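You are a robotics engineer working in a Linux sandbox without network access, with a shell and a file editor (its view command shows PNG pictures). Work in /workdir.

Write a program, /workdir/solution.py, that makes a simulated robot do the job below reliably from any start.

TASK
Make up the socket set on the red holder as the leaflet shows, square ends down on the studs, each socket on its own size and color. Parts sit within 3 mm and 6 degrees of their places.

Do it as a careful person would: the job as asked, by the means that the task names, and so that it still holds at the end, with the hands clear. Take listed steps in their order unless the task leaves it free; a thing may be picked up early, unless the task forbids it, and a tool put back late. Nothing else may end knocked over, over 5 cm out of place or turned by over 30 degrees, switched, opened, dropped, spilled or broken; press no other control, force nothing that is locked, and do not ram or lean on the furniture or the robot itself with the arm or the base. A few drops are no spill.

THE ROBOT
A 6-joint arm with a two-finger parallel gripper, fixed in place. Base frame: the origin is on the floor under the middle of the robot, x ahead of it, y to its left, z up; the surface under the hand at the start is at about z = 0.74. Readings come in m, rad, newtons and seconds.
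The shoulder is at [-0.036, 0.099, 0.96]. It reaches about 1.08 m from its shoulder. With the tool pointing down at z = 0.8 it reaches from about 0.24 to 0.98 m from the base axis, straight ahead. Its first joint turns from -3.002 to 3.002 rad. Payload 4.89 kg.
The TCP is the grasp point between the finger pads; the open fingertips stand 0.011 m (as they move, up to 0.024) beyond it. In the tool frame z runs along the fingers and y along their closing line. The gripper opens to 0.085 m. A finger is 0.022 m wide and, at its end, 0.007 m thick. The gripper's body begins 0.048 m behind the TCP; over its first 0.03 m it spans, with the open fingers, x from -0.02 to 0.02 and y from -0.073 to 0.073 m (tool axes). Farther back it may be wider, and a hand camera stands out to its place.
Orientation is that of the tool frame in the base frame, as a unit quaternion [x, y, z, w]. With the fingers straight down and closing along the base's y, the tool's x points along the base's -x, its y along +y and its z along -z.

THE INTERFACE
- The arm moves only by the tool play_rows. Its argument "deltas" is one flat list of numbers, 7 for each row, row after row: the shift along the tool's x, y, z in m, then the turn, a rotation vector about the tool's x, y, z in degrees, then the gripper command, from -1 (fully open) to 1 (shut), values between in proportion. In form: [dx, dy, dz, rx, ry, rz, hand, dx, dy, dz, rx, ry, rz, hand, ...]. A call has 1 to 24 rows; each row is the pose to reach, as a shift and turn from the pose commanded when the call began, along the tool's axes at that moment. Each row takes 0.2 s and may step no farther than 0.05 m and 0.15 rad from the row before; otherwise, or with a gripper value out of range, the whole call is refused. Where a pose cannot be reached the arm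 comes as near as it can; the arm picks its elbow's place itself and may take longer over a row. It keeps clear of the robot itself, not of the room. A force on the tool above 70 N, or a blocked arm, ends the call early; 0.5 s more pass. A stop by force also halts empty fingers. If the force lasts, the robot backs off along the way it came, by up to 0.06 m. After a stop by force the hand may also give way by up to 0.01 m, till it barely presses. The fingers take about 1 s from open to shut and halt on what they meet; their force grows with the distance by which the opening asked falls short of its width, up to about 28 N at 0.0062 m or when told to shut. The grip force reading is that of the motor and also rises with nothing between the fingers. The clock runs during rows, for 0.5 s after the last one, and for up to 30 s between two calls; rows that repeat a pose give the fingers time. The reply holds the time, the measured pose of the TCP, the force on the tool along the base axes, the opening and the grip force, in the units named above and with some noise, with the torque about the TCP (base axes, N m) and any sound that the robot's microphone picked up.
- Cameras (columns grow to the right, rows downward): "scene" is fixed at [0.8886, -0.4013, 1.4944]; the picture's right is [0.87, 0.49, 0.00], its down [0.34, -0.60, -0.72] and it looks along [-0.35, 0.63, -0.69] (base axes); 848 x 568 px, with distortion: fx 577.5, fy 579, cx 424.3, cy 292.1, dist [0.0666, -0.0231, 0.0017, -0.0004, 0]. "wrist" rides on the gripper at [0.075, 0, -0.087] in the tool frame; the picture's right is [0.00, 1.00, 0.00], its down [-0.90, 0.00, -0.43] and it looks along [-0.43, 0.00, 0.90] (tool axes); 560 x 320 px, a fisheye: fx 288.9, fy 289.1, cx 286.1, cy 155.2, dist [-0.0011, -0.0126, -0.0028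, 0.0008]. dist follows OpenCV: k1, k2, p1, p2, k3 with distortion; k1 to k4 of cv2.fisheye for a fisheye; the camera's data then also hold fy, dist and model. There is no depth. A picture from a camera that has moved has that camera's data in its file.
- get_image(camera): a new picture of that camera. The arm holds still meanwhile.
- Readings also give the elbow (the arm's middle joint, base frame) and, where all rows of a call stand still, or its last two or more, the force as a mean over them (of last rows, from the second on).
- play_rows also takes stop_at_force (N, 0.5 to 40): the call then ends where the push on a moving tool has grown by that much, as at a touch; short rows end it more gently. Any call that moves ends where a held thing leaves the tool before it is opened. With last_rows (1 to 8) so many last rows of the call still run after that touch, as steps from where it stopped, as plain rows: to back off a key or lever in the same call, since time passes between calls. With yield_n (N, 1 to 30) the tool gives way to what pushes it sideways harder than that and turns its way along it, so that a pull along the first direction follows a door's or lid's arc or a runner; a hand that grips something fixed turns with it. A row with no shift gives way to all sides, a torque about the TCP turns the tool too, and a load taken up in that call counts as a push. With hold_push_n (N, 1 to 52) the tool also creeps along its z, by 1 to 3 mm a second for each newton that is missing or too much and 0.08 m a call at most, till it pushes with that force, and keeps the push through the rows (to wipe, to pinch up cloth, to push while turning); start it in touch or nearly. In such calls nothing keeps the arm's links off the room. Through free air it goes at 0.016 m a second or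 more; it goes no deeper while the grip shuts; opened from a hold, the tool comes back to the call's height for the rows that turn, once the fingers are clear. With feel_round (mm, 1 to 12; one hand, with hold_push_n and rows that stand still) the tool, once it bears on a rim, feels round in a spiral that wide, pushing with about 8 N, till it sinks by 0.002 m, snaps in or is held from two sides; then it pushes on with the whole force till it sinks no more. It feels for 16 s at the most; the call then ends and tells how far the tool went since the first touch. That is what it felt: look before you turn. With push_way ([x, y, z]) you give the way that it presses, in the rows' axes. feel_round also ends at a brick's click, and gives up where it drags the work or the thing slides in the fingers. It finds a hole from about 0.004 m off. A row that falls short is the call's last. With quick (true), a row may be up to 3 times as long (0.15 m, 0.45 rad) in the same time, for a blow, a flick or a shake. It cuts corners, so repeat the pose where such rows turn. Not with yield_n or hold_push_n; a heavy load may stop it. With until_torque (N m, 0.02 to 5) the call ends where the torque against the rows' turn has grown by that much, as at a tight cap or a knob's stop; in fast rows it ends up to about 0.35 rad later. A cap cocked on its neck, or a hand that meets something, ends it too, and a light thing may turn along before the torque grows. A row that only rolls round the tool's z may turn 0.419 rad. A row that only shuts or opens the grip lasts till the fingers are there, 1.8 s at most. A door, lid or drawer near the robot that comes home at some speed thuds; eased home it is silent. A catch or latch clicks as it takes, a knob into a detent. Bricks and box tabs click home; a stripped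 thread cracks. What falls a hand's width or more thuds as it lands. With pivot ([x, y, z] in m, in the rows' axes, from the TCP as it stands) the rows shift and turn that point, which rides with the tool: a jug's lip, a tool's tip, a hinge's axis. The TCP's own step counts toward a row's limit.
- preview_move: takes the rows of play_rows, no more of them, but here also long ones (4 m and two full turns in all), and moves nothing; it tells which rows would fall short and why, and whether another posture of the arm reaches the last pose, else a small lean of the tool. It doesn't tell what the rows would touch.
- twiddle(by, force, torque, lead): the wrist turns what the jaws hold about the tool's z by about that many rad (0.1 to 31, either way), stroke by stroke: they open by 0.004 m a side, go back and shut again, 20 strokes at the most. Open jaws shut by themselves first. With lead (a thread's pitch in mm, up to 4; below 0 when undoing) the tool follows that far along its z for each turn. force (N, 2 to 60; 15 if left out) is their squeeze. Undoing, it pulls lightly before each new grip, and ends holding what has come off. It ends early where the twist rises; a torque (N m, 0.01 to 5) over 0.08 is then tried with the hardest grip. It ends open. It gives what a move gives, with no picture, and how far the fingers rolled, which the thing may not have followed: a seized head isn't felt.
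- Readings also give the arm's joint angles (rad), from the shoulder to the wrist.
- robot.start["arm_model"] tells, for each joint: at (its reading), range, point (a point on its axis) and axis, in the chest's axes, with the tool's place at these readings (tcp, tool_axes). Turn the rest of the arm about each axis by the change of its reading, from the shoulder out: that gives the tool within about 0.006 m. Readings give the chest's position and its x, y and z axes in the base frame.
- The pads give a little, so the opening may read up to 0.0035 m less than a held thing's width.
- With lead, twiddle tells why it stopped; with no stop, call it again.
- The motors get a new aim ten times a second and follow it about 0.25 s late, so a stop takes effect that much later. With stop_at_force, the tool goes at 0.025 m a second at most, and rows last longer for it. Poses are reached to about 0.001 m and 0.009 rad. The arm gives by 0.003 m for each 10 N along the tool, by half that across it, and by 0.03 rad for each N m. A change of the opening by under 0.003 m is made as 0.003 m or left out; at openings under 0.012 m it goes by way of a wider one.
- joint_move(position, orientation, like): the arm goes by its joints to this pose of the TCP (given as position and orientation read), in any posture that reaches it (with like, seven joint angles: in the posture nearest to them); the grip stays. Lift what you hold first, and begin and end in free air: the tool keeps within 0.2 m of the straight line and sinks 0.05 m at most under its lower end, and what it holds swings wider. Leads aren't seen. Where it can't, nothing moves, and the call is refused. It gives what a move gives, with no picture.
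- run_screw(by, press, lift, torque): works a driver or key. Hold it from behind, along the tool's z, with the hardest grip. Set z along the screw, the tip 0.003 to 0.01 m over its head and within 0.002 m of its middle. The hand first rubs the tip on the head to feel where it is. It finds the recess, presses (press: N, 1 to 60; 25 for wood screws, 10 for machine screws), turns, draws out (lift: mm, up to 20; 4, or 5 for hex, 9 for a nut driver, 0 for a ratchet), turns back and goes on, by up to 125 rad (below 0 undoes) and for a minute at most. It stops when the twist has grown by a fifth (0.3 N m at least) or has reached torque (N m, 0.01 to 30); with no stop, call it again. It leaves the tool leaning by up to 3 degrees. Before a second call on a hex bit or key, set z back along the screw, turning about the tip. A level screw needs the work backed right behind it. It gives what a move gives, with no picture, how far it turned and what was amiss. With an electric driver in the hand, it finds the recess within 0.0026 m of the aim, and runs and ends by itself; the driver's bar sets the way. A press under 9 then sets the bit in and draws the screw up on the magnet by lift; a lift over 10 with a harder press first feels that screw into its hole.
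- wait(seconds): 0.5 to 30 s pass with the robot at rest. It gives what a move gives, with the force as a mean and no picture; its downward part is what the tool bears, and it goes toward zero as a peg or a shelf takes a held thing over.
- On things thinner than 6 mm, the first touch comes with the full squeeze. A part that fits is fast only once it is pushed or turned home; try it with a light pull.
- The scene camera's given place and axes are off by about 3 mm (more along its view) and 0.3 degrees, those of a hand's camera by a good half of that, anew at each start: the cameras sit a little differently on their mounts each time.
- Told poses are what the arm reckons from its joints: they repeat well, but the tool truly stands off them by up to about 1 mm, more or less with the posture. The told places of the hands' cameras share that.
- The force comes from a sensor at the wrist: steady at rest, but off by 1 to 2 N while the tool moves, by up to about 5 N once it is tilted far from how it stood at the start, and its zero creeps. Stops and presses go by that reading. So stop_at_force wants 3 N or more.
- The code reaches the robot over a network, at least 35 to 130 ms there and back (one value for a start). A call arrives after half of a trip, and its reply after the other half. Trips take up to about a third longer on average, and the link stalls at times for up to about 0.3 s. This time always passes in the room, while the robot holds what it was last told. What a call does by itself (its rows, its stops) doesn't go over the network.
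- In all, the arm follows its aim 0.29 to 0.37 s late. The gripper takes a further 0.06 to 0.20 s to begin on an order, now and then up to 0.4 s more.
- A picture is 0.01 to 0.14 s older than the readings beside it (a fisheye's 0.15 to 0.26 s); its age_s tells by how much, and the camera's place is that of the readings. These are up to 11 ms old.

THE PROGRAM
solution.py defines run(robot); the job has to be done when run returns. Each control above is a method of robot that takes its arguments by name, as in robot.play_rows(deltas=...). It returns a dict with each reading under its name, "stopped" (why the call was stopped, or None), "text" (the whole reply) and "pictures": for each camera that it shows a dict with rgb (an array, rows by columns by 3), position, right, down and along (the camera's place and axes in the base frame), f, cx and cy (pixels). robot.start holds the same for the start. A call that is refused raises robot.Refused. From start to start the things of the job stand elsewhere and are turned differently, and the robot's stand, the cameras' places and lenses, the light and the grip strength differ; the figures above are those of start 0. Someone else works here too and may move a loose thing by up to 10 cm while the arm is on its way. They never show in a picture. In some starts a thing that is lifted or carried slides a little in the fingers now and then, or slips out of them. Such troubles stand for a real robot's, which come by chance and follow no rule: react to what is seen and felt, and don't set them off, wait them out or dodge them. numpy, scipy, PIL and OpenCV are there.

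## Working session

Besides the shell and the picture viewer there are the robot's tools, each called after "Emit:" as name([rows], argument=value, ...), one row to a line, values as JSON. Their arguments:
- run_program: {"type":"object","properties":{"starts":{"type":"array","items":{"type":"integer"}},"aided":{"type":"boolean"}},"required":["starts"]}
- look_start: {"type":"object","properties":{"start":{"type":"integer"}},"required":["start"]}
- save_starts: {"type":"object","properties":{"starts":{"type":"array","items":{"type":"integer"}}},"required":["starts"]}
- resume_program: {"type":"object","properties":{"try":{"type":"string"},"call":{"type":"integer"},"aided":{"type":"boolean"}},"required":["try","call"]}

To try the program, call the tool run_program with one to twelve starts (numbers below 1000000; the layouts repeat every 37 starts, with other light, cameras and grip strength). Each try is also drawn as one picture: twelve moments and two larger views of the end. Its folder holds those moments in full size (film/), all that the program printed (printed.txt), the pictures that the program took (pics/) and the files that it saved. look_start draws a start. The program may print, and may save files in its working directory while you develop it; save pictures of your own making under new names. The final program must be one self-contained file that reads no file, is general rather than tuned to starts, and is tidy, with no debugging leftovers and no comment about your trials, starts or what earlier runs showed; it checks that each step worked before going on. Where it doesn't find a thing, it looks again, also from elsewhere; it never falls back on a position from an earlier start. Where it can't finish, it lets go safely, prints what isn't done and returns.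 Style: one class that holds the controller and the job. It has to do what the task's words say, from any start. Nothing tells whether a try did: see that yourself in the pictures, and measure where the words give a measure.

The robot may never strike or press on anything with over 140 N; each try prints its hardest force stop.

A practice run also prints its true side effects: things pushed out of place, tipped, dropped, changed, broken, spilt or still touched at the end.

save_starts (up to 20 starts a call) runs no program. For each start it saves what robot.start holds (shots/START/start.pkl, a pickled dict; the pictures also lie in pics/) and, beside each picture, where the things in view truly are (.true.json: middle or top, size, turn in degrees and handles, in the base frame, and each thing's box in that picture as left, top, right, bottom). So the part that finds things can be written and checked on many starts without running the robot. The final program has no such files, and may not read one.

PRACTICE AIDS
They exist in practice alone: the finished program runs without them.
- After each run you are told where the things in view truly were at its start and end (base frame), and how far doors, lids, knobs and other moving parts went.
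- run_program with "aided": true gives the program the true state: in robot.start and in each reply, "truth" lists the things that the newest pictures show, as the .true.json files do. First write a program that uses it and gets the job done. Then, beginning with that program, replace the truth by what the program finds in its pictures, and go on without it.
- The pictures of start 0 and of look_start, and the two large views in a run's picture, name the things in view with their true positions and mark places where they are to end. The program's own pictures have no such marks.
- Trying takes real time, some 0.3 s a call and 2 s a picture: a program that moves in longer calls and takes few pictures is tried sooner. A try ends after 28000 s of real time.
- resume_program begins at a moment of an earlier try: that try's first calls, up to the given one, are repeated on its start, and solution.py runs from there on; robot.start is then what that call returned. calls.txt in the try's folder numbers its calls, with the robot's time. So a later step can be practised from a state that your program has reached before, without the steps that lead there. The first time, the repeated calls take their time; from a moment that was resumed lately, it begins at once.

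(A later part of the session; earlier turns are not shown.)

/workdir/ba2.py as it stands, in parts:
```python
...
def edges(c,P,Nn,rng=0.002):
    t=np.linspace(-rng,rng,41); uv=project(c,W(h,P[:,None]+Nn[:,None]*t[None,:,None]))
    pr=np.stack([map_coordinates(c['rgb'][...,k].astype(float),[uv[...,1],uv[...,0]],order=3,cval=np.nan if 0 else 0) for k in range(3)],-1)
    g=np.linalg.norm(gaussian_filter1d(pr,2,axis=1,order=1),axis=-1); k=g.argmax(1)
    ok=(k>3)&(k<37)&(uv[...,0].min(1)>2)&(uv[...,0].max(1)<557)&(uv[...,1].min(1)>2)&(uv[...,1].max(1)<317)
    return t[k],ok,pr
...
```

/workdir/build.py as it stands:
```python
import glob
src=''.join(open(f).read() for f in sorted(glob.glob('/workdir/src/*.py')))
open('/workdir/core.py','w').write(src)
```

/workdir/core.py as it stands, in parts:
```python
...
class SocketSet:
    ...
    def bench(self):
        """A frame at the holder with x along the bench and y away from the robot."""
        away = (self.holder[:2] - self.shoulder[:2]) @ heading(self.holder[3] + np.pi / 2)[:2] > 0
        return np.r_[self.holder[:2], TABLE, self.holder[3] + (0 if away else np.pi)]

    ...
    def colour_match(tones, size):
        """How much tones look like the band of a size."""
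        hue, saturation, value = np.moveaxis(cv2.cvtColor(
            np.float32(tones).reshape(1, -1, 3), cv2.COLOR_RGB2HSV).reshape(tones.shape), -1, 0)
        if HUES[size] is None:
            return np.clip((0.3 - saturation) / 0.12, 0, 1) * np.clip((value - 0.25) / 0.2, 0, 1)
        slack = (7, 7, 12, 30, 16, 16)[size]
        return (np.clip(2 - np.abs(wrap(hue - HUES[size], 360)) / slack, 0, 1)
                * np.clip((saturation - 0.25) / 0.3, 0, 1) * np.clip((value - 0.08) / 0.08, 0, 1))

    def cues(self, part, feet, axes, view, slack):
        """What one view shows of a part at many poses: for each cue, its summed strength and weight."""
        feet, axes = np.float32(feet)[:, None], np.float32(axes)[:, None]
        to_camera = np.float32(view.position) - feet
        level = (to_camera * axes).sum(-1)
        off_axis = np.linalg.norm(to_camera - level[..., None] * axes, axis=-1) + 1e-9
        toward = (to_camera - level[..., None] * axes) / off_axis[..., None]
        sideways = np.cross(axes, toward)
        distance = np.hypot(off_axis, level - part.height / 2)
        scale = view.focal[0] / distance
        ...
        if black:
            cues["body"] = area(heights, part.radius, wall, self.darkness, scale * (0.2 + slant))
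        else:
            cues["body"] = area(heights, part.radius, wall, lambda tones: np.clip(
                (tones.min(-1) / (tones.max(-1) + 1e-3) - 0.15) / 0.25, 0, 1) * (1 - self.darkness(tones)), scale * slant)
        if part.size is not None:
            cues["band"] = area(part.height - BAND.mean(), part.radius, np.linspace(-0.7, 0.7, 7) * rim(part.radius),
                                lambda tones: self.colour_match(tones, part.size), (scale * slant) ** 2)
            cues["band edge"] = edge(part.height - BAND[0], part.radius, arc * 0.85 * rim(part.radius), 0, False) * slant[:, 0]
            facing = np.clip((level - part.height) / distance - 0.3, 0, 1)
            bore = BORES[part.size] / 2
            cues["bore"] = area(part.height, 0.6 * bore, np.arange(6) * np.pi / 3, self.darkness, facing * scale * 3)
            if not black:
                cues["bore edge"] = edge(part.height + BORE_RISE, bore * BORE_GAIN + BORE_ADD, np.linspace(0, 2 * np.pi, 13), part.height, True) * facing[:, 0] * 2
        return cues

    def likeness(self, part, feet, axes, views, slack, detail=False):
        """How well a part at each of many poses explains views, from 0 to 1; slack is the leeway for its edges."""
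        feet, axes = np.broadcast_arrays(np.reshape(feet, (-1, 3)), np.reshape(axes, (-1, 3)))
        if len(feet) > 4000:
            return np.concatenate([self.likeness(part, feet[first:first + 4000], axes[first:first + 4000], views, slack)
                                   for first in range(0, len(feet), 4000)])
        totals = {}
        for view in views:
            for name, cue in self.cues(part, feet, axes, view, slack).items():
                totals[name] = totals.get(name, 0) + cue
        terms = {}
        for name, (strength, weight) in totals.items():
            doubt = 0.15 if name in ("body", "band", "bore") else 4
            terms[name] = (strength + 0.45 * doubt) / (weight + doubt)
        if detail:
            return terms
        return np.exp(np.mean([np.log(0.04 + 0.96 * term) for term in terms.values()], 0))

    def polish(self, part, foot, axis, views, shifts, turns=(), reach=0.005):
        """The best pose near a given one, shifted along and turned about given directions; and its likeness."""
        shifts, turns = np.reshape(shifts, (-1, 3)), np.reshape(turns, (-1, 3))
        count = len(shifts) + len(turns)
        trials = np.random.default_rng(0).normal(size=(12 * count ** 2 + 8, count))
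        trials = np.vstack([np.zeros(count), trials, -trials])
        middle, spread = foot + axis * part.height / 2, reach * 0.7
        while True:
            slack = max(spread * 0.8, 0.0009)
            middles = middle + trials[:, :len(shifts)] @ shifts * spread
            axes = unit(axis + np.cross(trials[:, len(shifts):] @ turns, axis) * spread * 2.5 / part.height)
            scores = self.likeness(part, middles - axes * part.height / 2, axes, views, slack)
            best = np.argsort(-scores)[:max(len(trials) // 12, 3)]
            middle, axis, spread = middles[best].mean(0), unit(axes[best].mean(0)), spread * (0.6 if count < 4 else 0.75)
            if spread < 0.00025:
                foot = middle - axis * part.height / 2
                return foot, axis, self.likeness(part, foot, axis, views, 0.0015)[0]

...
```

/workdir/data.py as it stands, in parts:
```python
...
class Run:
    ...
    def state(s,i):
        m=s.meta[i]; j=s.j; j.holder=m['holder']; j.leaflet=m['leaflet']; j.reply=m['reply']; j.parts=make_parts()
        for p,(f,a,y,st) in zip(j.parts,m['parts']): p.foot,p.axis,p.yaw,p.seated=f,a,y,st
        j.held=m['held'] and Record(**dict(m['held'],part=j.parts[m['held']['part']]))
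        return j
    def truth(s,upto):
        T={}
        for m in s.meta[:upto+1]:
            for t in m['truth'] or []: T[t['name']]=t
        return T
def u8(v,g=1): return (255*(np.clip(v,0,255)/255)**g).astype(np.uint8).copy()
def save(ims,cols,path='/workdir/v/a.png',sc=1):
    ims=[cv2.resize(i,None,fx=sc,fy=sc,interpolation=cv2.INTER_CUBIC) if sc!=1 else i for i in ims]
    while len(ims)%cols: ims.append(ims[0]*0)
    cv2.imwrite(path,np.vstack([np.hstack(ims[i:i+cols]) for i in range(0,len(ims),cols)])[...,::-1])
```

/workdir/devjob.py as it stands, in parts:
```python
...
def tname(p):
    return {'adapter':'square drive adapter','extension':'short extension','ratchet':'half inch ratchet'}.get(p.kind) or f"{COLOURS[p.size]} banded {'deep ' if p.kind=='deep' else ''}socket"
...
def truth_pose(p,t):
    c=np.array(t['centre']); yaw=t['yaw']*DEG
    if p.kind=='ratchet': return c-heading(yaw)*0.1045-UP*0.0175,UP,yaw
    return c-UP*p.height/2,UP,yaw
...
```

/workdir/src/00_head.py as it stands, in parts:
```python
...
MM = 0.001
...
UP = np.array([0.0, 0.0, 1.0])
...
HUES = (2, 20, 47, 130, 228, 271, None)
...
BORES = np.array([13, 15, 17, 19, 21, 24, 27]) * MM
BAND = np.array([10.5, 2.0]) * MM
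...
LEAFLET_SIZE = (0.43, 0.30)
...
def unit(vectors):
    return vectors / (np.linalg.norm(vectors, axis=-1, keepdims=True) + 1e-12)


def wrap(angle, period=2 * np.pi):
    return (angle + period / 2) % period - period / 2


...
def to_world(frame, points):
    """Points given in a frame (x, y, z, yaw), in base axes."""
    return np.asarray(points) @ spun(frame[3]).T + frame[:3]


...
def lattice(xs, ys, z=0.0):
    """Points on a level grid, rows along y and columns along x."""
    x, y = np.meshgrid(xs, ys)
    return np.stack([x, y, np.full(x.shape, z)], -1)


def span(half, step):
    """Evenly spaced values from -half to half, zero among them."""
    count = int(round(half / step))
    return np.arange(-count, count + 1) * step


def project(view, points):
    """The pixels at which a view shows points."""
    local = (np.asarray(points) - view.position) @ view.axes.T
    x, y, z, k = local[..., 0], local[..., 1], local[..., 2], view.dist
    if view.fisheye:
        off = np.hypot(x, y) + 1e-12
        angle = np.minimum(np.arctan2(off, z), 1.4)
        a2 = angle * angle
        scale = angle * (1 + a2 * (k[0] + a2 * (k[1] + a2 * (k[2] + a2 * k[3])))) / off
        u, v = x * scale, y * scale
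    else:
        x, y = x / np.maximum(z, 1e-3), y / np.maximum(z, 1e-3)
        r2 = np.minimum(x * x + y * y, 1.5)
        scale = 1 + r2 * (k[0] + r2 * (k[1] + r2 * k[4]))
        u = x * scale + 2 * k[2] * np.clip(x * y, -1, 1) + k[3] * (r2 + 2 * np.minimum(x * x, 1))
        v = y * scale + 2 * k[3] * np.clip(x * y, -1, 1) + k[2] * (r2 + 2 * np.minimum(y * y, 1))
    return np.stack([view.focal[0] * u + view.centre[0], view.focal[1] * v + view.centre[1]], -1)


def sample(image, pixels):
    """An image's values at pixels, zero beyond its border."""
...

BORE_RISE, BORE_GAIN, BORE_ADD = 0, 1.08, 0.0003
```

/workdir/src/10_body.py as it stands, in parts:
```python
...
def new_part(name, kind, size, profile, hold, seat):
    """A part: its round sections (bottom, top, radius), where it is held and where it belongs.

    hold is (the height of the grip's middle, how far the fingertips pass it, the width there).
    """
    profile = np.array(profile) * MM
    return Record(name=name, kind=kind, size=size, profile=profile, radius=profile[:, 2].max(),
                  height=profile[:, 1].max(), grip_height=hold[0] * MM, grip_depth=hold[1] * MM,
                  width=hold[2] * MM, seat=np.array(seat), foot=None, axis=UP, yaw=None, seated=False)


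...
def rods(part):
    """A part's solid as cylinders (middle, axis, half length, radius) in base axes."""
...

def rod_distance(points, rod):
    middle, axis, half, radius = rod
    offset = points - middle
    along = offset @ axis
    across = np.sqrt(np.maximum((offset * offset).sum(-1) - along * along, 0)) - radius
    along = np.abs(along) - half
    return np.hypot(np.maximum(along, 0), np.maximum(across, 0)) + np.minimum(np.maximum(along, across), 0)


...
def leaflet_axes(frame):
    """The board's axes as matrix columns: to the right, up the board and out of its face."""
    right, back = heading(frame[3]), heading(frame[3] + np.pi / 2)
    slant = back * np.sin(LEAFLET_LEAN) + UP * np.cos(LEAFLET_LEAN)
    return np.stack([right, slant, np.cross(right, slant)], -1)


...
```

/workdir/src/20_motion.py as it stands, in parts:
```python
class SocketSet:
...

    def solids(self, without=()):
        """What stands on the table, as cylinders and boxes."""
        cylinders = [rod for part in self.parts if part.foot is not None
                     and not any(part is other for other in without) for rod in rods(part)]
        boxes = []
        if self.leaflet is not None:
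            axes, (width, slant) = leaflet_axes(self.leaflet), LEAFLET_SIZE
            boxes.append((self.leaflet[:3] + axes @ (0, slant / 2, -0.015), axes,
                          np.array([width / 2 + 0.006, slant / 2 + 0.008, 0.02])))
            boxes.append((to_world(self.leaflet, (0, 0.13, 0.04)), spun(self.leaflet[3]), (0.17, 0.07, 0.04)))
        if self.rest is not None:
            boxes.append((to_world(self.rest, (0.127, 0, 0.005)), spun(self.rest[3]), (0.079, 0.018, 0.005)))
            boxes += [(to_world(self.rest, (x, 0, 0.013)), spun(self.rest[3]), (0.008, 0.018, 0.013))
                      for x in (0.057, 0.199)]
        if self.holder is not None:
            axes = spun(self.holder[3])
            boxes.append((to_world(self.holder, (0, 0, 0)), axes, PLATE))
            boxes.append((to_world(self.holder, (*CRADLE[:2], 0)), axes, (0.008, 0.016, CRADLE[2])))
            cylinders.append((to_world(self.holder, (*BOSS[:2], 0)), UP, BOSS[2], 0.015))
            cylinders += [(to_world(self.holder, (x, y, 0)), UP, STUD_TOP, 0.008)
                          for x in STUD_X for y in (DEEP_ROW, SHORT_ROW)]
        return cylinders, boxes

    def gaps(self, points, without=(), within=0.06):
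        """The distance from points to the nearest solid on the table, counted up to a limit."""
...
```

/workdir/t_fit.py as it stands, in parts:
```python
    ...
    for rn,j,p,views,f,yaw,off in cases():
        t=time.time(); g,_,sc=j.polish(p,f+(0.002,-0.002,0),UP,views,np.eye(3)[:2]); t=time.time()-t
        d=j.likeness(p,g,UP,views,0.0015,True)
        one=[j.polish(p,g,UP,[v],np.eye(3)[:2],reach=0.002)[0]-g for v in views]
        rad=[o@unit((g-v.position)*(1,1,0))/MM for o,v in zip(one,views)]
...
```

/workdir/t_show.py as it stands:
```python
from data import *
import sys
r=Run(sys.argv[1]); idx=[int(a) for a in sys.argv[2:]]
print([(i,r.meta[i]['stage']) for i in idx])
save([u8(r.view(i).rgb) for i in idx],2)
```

```bash
cd /workdir && cat > src/45_score.py <<'E'

    # ---- How well a part in some pose explains the pictures ----

    def prepare(self, view, without=()):
        """Adds to a view its colours relative to the table's, and the depth of the known solids in it."""
        if not hasattr(view, "tones"):
            pixels = project(view, to_world(self.bench(), lattice(span(0.5, 0.01), span(0.2, 0.01))))
            rgb = sample(view.rgb, pixels)[sample(view.free, pixels) > 0.99]
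            plain = rgb[(np.ptp(rgb, axis=1) < 0.3 * rgb.mean(1)) & (rgb.mean(1) > 35)]
            table = np.median(plain if len(plain) > 30 else view.rgb[view.free > 0], 0)
            view.tones = cv2.GaussianBlur(view.rgb / table.astype(np.float32), (0, 0), 0.6)
        view.depth = np.where(view.free > 0, 9, 0).astype(np.float32)
        shapes = [rod_corners(rod) for part in self.placed(without) for rod in rods(part)]
        if self.leaflet is not None:
            strip = lattice((0, 0.1), np.linspace(0, 1, 6)).reshape(-1, 3)
            shapes += [self.leaflet[:3] + (strip + (left, 0, 0)) * (*LEAFLET_SIZE, 0) @ leaflet_axes(self.leaflet).T
                       for left in np.linspace(-0.5, 0.4, 10)]
        for corners in shapes:
            if (unit(corners - view.position) @ view.axes[2]).min() > 0.2:
                cover = np.full(view.depth.shape, 9, np.float32)
                distance = np.linalg.norm(corners - view.position, axis=1).mean()
                cv2.fillConvexPoly(cover, cv2.convexHull(np.round(project(view, corners)).astype(np.int32)), distance)
                view.depth = np.minimum(view.depth, cover)
        return view

    @staticmethod
    def darkness(tones):
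        return np.clip((0.22 - tones.max(-1)) / 0.1, 0, 1)

    @staticmethod
    def colour_match(tones, size):
        """How much tones look like the band of a size."""
        hue, saturation, value = np.moveaxis(cv2.cvtColor(
            np.float32(tones).reshape(1, -1, 3), cv2.COLOR_RGB2HSV).reshape(tones.shape), -1, 0)
        if HUES[size] is None:
            return np.clip((0.3 - saturation) / 0.12, 0, 1) * np.clip((value - 0.25) / 0.2, 0, 1)
        slack = (7, 7, 12, 30, 16, 16)[size]
        return (np.clip(2 - np.abs(wrap(hue - HUES[size], 360)) / slack, 0, 1)
                * np.clip((saturation - 0.25) / 0.3, 0, 1) * np.clip((value - 0.08) / 0.08, 0, 1))

    def hunch(self, part, feet, axes, views):
        """A quick and rough likeness of a part at many poses, from a few points on its axis."""
        total = weights = 0
        for view in views:
            light = cv2.GaussianBlur(np.log(view.tones.mean(-1) + 0.1), (0, 0), 1)
            busy = np.hypot(cv2.Sobel(light, cv2.CV_32F, 1, 0), cv2.Sobel(light, cv2.CV_32F, 0, 1))
            layer = self.darkness(view.tones) if part.black else np.minimum(busy, 0.5) * 2
            layers = [(cv2.GaussianBlur(layer, (0, 0), 3), share * part.height) for share in (0.2, 0.5, 0.8)]
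            if part.size is not None and HUES[part.size] is not None:
                band = cv2.GaussianBlur(np.float32(self.colour_match(view.tones, part.size)), (0, 0), 1)
                layers += [(cv2.dilate(band, np.ones((25, 25))), part.height - BAND.mean())]
            for layer, height in layers:
                points = feet + axes * height
                pixels, distance = project(view, points), np.linalg.norm(points - view.position, axis=1)
                weight = (sample(view.depth, pixels) > distance) * (0.2 / distance) ** 2
                total, weights = total + weight * np.log(0.05 + sample(layer, pixels)), weights + weight
        return (total - 1) / (weights + 0.4)

    def cues(self, part, feet, axes, view, slack):
        """What one view shows of a part at many poses: for each cue, its summed strength and weight."""
        feet, axes = feet[:, None], axes[:, None]
        to_camera = np.float32(view.position) - feet
        level = (to_camera * axes).sum(-1)
        off_axis = np.linalg.norm(to_camera - level[..., None] * axes, axis=-1) + 1e-9
        toward = (to_camera - level[..., None] * axes) / off_axis[..., None]
        sideways = np.cross(axes, toward)
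        distance = np.hypot(off_axis, level - part.height / 2)
        scale = view.focal[0] / distance
        step = np.maximum(slack * scale, 1.1)[..., None]

        def surface(height, radius, angle):
            height, angle = np.broadcast_arrays(np.float32(height) + 0 * level, np.float32(angle) + 0 * level)
            pixels = project(view, feet + axes * height[..., None] + radius * (
                toward * np.cos(angle)[..., None] + sideways * np.sin(angle)[..., None]))
            return pixels, np.float32(sample(view.depth, pixels) > distance)

        def edge(height, radius, angle, within, dark):
            pixels, seen = surface(height, radius, angle)
            run, middle = np.diff(pixels, axis=1), (pixels[:, 1:] + pixels[:, :-1]) / 2
            length = np.linalg.norm(run, axis=-1) + 1e-6
            normal = run[..., ::-1] * (-1, 1) / length[..., None]
            normal *= np.sign((normal * (middle - project(view, feet + axes * within))).sum(-1, keepdims=True))
            inner, outer = sample(view.tones, middle - normal * step), sample(view.tones, middle + normal * step)
            weight = np.minimum(length, 8) * seen[:, 1:] * seen[:, :-1]
            change = np.maximum(brightest(outer) - brightest(inner), 0) if dark else brightest(np.abs(outer - inner))
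            contrast, soft = change / (brightest(np.maximum(inner, outer)) + 0.15), 0.6 if dark else 0.15
            return np.array([(contrast / (contrast + soft) * (1 + soft) * weight).sum(1), weight.sum(1)])

        def area(height, radius, angle, measure, size):
            pixels, seen = surface(height, radius, angle)
            return np.array([(measure(sample(view.tones, pixels)) * seen).mean(1), seen.mean(1)]) * size[:, 0] / 40

        def rim(radius):
            return np.arccos(np.minimum(radius / off_axis, 0.99))

        def metal(tones):
            return np.clip((tones.min(-1) / (brightest(tones) + 1e-3) - 0.15) / 0.25, 0, 1) * (1 - self.darkness(tones))

        arc, slant = np.linspace(-1, 1, 8), off_axis / distance
        cues = {"left": 0, "right": 0, "ends": 0}
        for low, high, radius in part.profile:
            heights = np.linspace(low + 0.002, high - 0.001, 3 + int((high - low) / 0.014))
            cues["left"] += edge(heights, radius, rim(radius), (low + high) / 2, part.black)
            cues["right"] += edge(heights, radius, -rim(radius), (low + high) / 2, part.black)
        top = part.profile[0 if part.kind == "adapter" else -1]
        for height, radius, way in ((0.0005, part.profile[0, 2] - 0.0003, -1), (top[1] - 0.0005, top[2] - 0.0003, 1)):
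            angle = np.where((level - height) * way > 0, np.pi + arc * (np.pi - rim(radius)), arc * rim(radius))
            cues["ends"] += edge(height, radius, angle, height - way * 0.01, part.black)
        low, high, radius = part.profile[np.diff(part.profile[:, :2]).argmax()]
        cues["body"] = area(low + np.repeat([0.15, 0.4, 0.65], 3) * (min(high, part.height - 0.005) - low), radius,
                            np.tile([-0.5, 0, 0.5], 3) * rim(radius), self.darkness if part.black else metal,
                            scale * (slant + 0.2 * part.black))
        if part.size is not None:
            cues["band"] = area(part.height - BAND.mean(), radius, np.linspace(-0.7, 0.7, 7) * rim(radius),
                                lambda tones: self.colour_match(tones, part.size), (scale * slant) ** 2 / 500)
            cues["band edge"] = edge(part.height - BAND[0], radius, arc * 0.85 * rim(radius), 0, False) * slant[:, 0]
            facing, bore = np.clip((level - part.height) / distance - 0.3, 0, 1), BORES[part.size] / 2
            cues["bore"] = area(part.height, 0.6 * bore, np.arange(6) * np.pi / 3, self.darkness, facing * scale * 3)
            if not part.black:
                cues["bore edge"] = edge(part.height, 1.1 * bore, np.linspace(0, 2 * np.pi, 13), part.height,
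                                         True) * facing[:, 0] * 2
        return cues

    def likeness(self, part, feet, axes, views, slack=0.0015, detail=False):
        """How well a part at each of many poses explains views, from 0 to 1; slack is the leeway for its edges."""
        feet, axes = np.broadcast_arrays(np.float32(feet).reshape(-1, 3), np.float32(axes).reshape(-1, 3))
        totals = {}
        for view in views:
            offset = feet + axes * part.height / 2 - view.position
            distance = np.linalg.norm(offset, axis=1)
            shown = np.flatnonzero((offset @ view.axes[2] > 0.45 * distance) & (distance < 0.6))
            for first in range(0, len(shown), 2000):
                some = shown[first:first + 2000]
                for name, cue in self.cues(part, feet[some], axes[some], view, slack).items():
                    totals.setdefault(name, np.zeros((2, len(feet))))[:, some] += cue
        terms = {name: (strength + 0.45 * 6) / (weight + 6) for name, (strength, weight) in totals.items()}
        if detail:
            return terms
        return np.exp(sum((np.log(0.04 + 0.96 * term) for term in terms.values()), np.zeros(len(feet)))
                      / max(len(terms), 1)) * bool(terms)

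    def polish(self, part, foot, axis, views, shifts, turns=(), reach=0.005):
        """The best pose near a given one, shifted along and turned about given directions; and its likeness."""
        shifts, turns = np.reshape(shifts, (-1, 3)), np.reshape(turns, (-1, 3))
        count = len(shifts) + len(turns)
        trials = np.random.default_rng(0).normal(size=(12 * count ** 2 + 8, count))
        trials = np.vstack([np.zeros(count), trials, -trials])
        middle, spread = foot + axis * part.height / 2, reach * 0.7
        while spread > 0.00025:
            middles = middle + trials[:, :len(shifts)] @ shifts * spread
            axes = unit(axis + np.cross(trials[:, len(shifts):] @ turns, axis) * spread * 2.5 / part.height)
            scores = self.likeness(part, middles - axes * part.height / 2, axes, views, max(spread * 0.8, 0.0009))
            best = np.argsort(-scores)[:max(len(trials) // 12, 3)]
            middle, axis, spread = middles[best].mean(0), unit(axes[best].mean(0)), spread * (0.6 if count < 4 else 0.75)
        foot = middle - axis * part.height / 2
        return Record(foot=foot, axis=axis, score=self.likeness(part, foot, axis, views)[0])
E
python - <<'E'
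s=open('/workdir/src/00_head.py').read()
s=s.replace('''

BORE_RISE, BORE_GAIN, BORE_ADD = 0, 1.08, 0.0003
''','''

def brightest(colours):
    return np.maximum(np.maximum(colours[..., 0], colours[..., 1]), colours[..., 2])
''')
s=s.replace('''    local = (np.asarray(points) - view.position) @ view.axes.T
    x, y, z, k = local[..., 0], local[..., 1], local[..., 2], view.dist
''','''    local = (np.asarray(points) - view.position) @ view.axes.T
    x, y, z, k = local[..., 0], local[..., 1], local[..., 2], view.dist
''')
open('/workdir/src/00_head.py','w').write(s)
s=open('/workdir/src/10_body.py').read()
s=s.replace('''return Record(name=name, kind=kind, size=size, profile=profile, radius=profile[:, 2].max(),
                  height=profile[:, 1].max(), grip_height''','''return Record(name=name, kind=kind, size=size, black=kind in ("deep", "adapter"), profile=profile,
                  radius=profile[:, 2].max(), height=profile[:, 1].max(), grip_height''')
s=s.replace('''def rod_distance(''','''def rod_corners(rod):
    """Points round both ends of a cylinder."""
    middle, axis, half, radius = rod
    across, angles = unit(np.cross(axis, (0.3, 0.5, 0.1))), np.arange(12)[:, None] * np.pi / 6
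    circle = radius * (across * np.cos(angles) + np.cross(axis, across) * np.sin(angles))
    return middle + np.vstack([circle + axis * half, circle - axis * half])


def rod_distance(''')
open('/workdir/src/10_body.py','w').write(s)
s=open('/workdir/src/20_motion.py').read()
s=s.replace('''    def solids(self, without=()):
        """What stands on the table, as cylinders and boxes."""
        cylinders = [rod for part in self.parts if part.foot is not None
                     and not any(part is other for other in without) for rod in rods(part)]
''','''    def placed(self, without=()):
        """The parts whose place is known."""
        return [part for part in self.parts if part.foot is not None and not any(part is other for other in without)]

    def solids(self, without=()):
        """What stands on the table, as cylinders and boxes."""
        cylinders = [rod for part in self.placed(without) for rod in rods(part)]
''')
open('/workdir/src/20_motion.py','w').write(s)
E
sed -i 's/g,_,sc=j.polish(p,f+(0.002,-0.002,0),UP,views,np.eye(3)\[:2\]);/o=j.polish(p,f+(0.002,-0.002,0),UP,views,np.eye(3)[:2]); g,sc=o.foot,o.score;/; s/reach=0.002)\[0\]-g/reach=0.002).foot-g/' t_fit.py
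cat > t_survey.py <<'E'
from data import *
import time,sys
def cands(j,p,views,K=6000):
    grid=to_world(j.bench(),lattice(span(0.6,0.004),span(0.33,0.004)).reshape(-1,3)); grid[:,2]=j.holder[2]
    grid=grid[np.minimum(j.gaps(grid+UP*0.005,[p],0.03),j.gaps(grid+UP*0.03,[p],0.03))>p.radius-0.004]
    h=j.hunch(p,grid,UP,views); o=np.argsort(-h)[:K]; feet=grid[o]
    s=j.likeness(p,feet,UP,views,0.003); out=[]
    for _ in range(3):
        b=s.argmax(); r=j.polish(p,feet[b],UP,views,np.eye(3)[:2],reach=0.003); r.rank=b; out.append(r); s[np.linalg.norm(feet-feet[b],axis=1)<0.015]=0
    return sorted(out,key=lambda r:-r.score)
for rn in sys.argv[1:]:
    r=Run(rn); j=r.state(4); T=r.truth(11); views=[r.view(i) for i in range(12)]
    for v in views: j.prepare(v)
    for p in j.parts[:16]:
        t=time.time(); c=cands(j,p,views,3000); t=time.time()-t
        tr=T.get(tname(p)); e=np.linalg.norm(c[0].foot[:2]-tr['centre'][:2])/MM if tr else -1
        print(p.name[:12].ljust(12),round(e,1),[(round(x.score,2),int(x.rank)) for x in c],round(t,1))
        p.foot=c[0].foot
        for v in views: j.prepare(v)
E
python build.py; python t_fit.py | tail -4; python t_survey.py 012 | sed 's/np.float64//g'
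```

```text
deep 34 mean [ 0.03  0.02 -0.15  0.85] sd [0.47 0.4  0.2  0.03] min 0.79
short 27 mean [-0.12 -0.18 -0.35  0.79] sd [0.4  0.51 0.35 0.03] min 0.74
adapter 4 mean [0.26 0.11 1.13 0.75] sd [0.45 0.5  0.17 0.03] min 0.7
extension 1 mean [-0.84  0.81 -0.66  0.79] sd [0. 0. 0. 0.] min 0.79
red deep soc 1.9 [((0.78), 1), ((0.62), 38), ((0.6), 279)] 1.4
orange deep  0.8 [((0.8), 6), ((0.58), 253), ((0.57), 135)] 1.3
yellow deep  0.9 [((0.79), 15), ((0.59), 218), ((0.59), 83)] 1.4
green deep s 1.6 [((0.76), 3), ((0.6), 183), ((0.57), 41)] 1.3
blue deep so 0.7 [((0.79), 4), ((0.6), 68), ((0.49), 142)] 1.4
purple deep  1.6 [((0.79), 10), ((0.53), 88), ((0.47), 946)] 1.3
white deep s 1.9 [((0.79), 1), ((0.47), 1651), ((0.47), 2296)] 1.0
red short so 2.1 [((0.78), 11), ((0.69), 187), ((0.61), 1472)] 1.5
orange short 1.1 [((0.79), 321), ((0.62), 1435), ((0.58), 2333)] 1.7
yellow short 1.7 [((0.75), 8), ((0.6), 1009), ((0.59), 2004)] 1.7
green short  2.4 [((0.67), 2), ((0.6), 1317), ((0.6), 1016)] 1.7
blue short s 1.5 [((0.75), 31), ((0.61), 1346), ((0.59), 991)] 1.7
purple short 2.3 [((0.72), 77), ((0.6), 1106), ((0.44), 1615)] 1.1
white short  2.8 [((0.76), 943), ((0.51), 995), ((0.49), 1229)] 1.0
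adapter      1.5 [((0.69), 2), ((0.47), 2604), ((0.47), 1149)] 0.8
extension    -1 [((0.82), 530), ((0.61), 1107), ((0.61), 68)] 0.8
```

```bash
cd /workdir && python - <<'E'
s=open('/workdir/src/45_score.py').read()
a=s.index("        return np.exp(sum((np.log(0.04"); b=s.index("    def polish")
s=s[:a]+'''        if not terms:
            return np.zeros(len(feet))
        return np.exp(np.average(np.log(0.04 + 0.96 * np.array(list(terms.values()))), 0,
                                 [2.5 if name == "band" else 1 for name in terms]))

'''+s[b:]
open('/workdir/src/45_score.py','w').write(s)
s=open('t_survey.py').read()
s=s.replace("print(p.name[:12].ljust(12),round(e,1),[(round(x.score,2),int(x.rank)) for x in c],round(t,1))","print(f'{p.name[:1]}{p.kind[0]} {e:.1f} {c[0].score:.2f}/{c[1].score:.2f} r{c[0].rank}',end=' | ')")
s+="    print()\n"
open('t_survey.py','w').write(s)
E
python build.py; (python t_survey.py 013_start1 013_start3 > v/o1.txt &  python t_survey.py 013_start6 013_start12 > v/o2.txt; wait); cat v/o1.txt v/o2.txt; python t_show.py 012 68 69 70 2
```

```text
rd 1.2 0.76/0.47 r1 | od 2.7 0.81/0.49 r5 | yd 2.3 0.84/0.50 r12 | gd 0.7 0.80/0.51 r2 | bd 1.7 0.79/0.47 r16 | pd 1.7 0.81/0.47 r1 | wd 0.8 0.78/0.47 r3 | rs 0.7 0.75/0.51 r10 | os 1.6 0.80/0.45 r41 | ys 1.0 0.74/0.42 r14 | gs 1.9 0.75/0.43 r40 | bs 1.3 0.77/0.43 r42 | ps 1.0 0.70/0.44 r27 | ws 0.8 0.77/0.51 r882 | aa 2.4 0.76/0.47 r4 | ee -1.0 0.69/0.65 r1959 | 
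rd 1.2 0.87/0.42 r2 | od 1.4 0.85/0.43 r0 | yd 1.3 0.85/0.44 r0 | gd 1.6 0.79/0.44 r3 | bd 2.1 0.84/0.43 r6 | pd 1.9 0.82/0.53 r3 | wd 1.4 0.84/0.54 r3 | rs 0.9 0.83/0.57 r8 | os 0.5 0.82/0.50 r304 | ys 1.5 0.82/0.53 r111 | gs 1.4 0.75/0.53 r54 | bs 1.7 0.80/0.42 r57 | ps 2.2 0.79/0.41 r35 | ws 2.2 0.80/0.58 r1048 | aa 1.0 0.69/0.35 r3 | ee -1.0 0.83/0.74 r584 | 
rd 0.7 0.82/0.46 r1 | od 1.0 0.86/0.44 r8 | yd 1.2 0.81/0.55 r7 | gd 1.1 0.64/0.43 r17 | bd 0.5 0.82/0.40 r8 | pd 1.9 0.82/0.41 r2 | wd 1.6 0.80/0.59 r15 | rs 0.8 0.79/0.59 r33 | os 0.7 0.83/0.48 r166 | ys 0.6 0.79/0.44 r52 | gs 1.2 0.78/0.45 r14 | bs 0.7 0.80/0.43 r86 | ps 1.9 0.75/0.44 r107 | ws 1.4 0.79/0.60 r864 | aa 1.7 0.75/0.35 r3 | ee -1.0 0.86/0.64 r425 | 
rd 1.2 0.77/0.47 r0 | od 0.7 0.84/0.47 r1 | yd 1.3 0.75/0.47 r0 | gd 1.0 0.76/0.47 r4 | bd 1.7 0.76/0.47 r5 | pd 1.6 0.73/0.47 r7 | wd 2.2 0.78/0.55 r42 | rs 0.7 0.78/0.59 r14 | os 2.1 0.78/0.46 r185 | ys 0.9 0.76/0.44 r18 | gs 1.9 0.65/0.41 r15 | bs 1.2 0.74/0.41 r15 | ps 1.6 0.70/0.39 r23 | ws 1.3 0.74/0.55 r485 | aa 2.1 0.70/0.47 r4 | ee -1.0 0.75/0.61 r219 | 
[(68, 'ratchet'), (69, 'ratchet'), (70, 'ratchet'), (2, 'start')]
```

View /workdir/v/a.png

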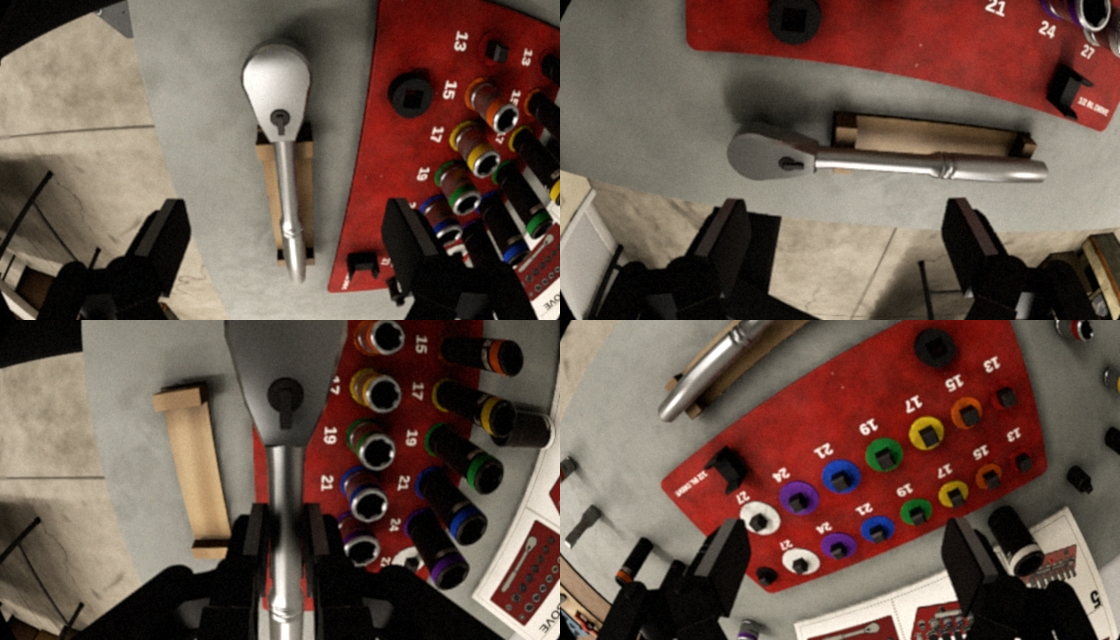

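```bash
cd /workdir && cat > t_r.py <<'E'
from data import *
r=Run('012'); T=r.truth(69); j=r.state(69); p=j.parts[-1]; t=T[tname(p)]; print(t)
f,_,yaw=truth_pose(p,t); off=r.meta[12]['holder'][:2]-T['socket holder']['centre'][:2]
fr=np.r_[f[:2]+off,r.meta[12]['holder'][2],yaw]; ims=[]
for i,z in ((68,0.0395),(69,0.0395),(68,0.031),(69,0.031)):
    v=r.view(i); g=lattice(np.arange(-30,245,0.25)*MM,np.arange(-30,30,0.25)*MM,z)
    im=u8(sample(v.rgb,project(v,to_world(fr,g))),0.7)
    for x in range(-30,245,10): im[:6+8*(x%50==0),(x+30)*4]=(0,255,0); im[118:123,(x+30)*4]=(0,255,0)
    for y in range(-30,30,10): im[(y+30)*4,::16]=(0,255,255)
    ims.append(im)
save(ims,1)
E
python t_r.py
```

```text
{'name': 'half inch ratchet', 'centre': [0.463, 0.157, 0.762], 'size': [0.249, 0.04, 0.035], 'yaw': -41.0, 'tilt': 180, 'foot_top_z': [0.744, 0.779]}
```

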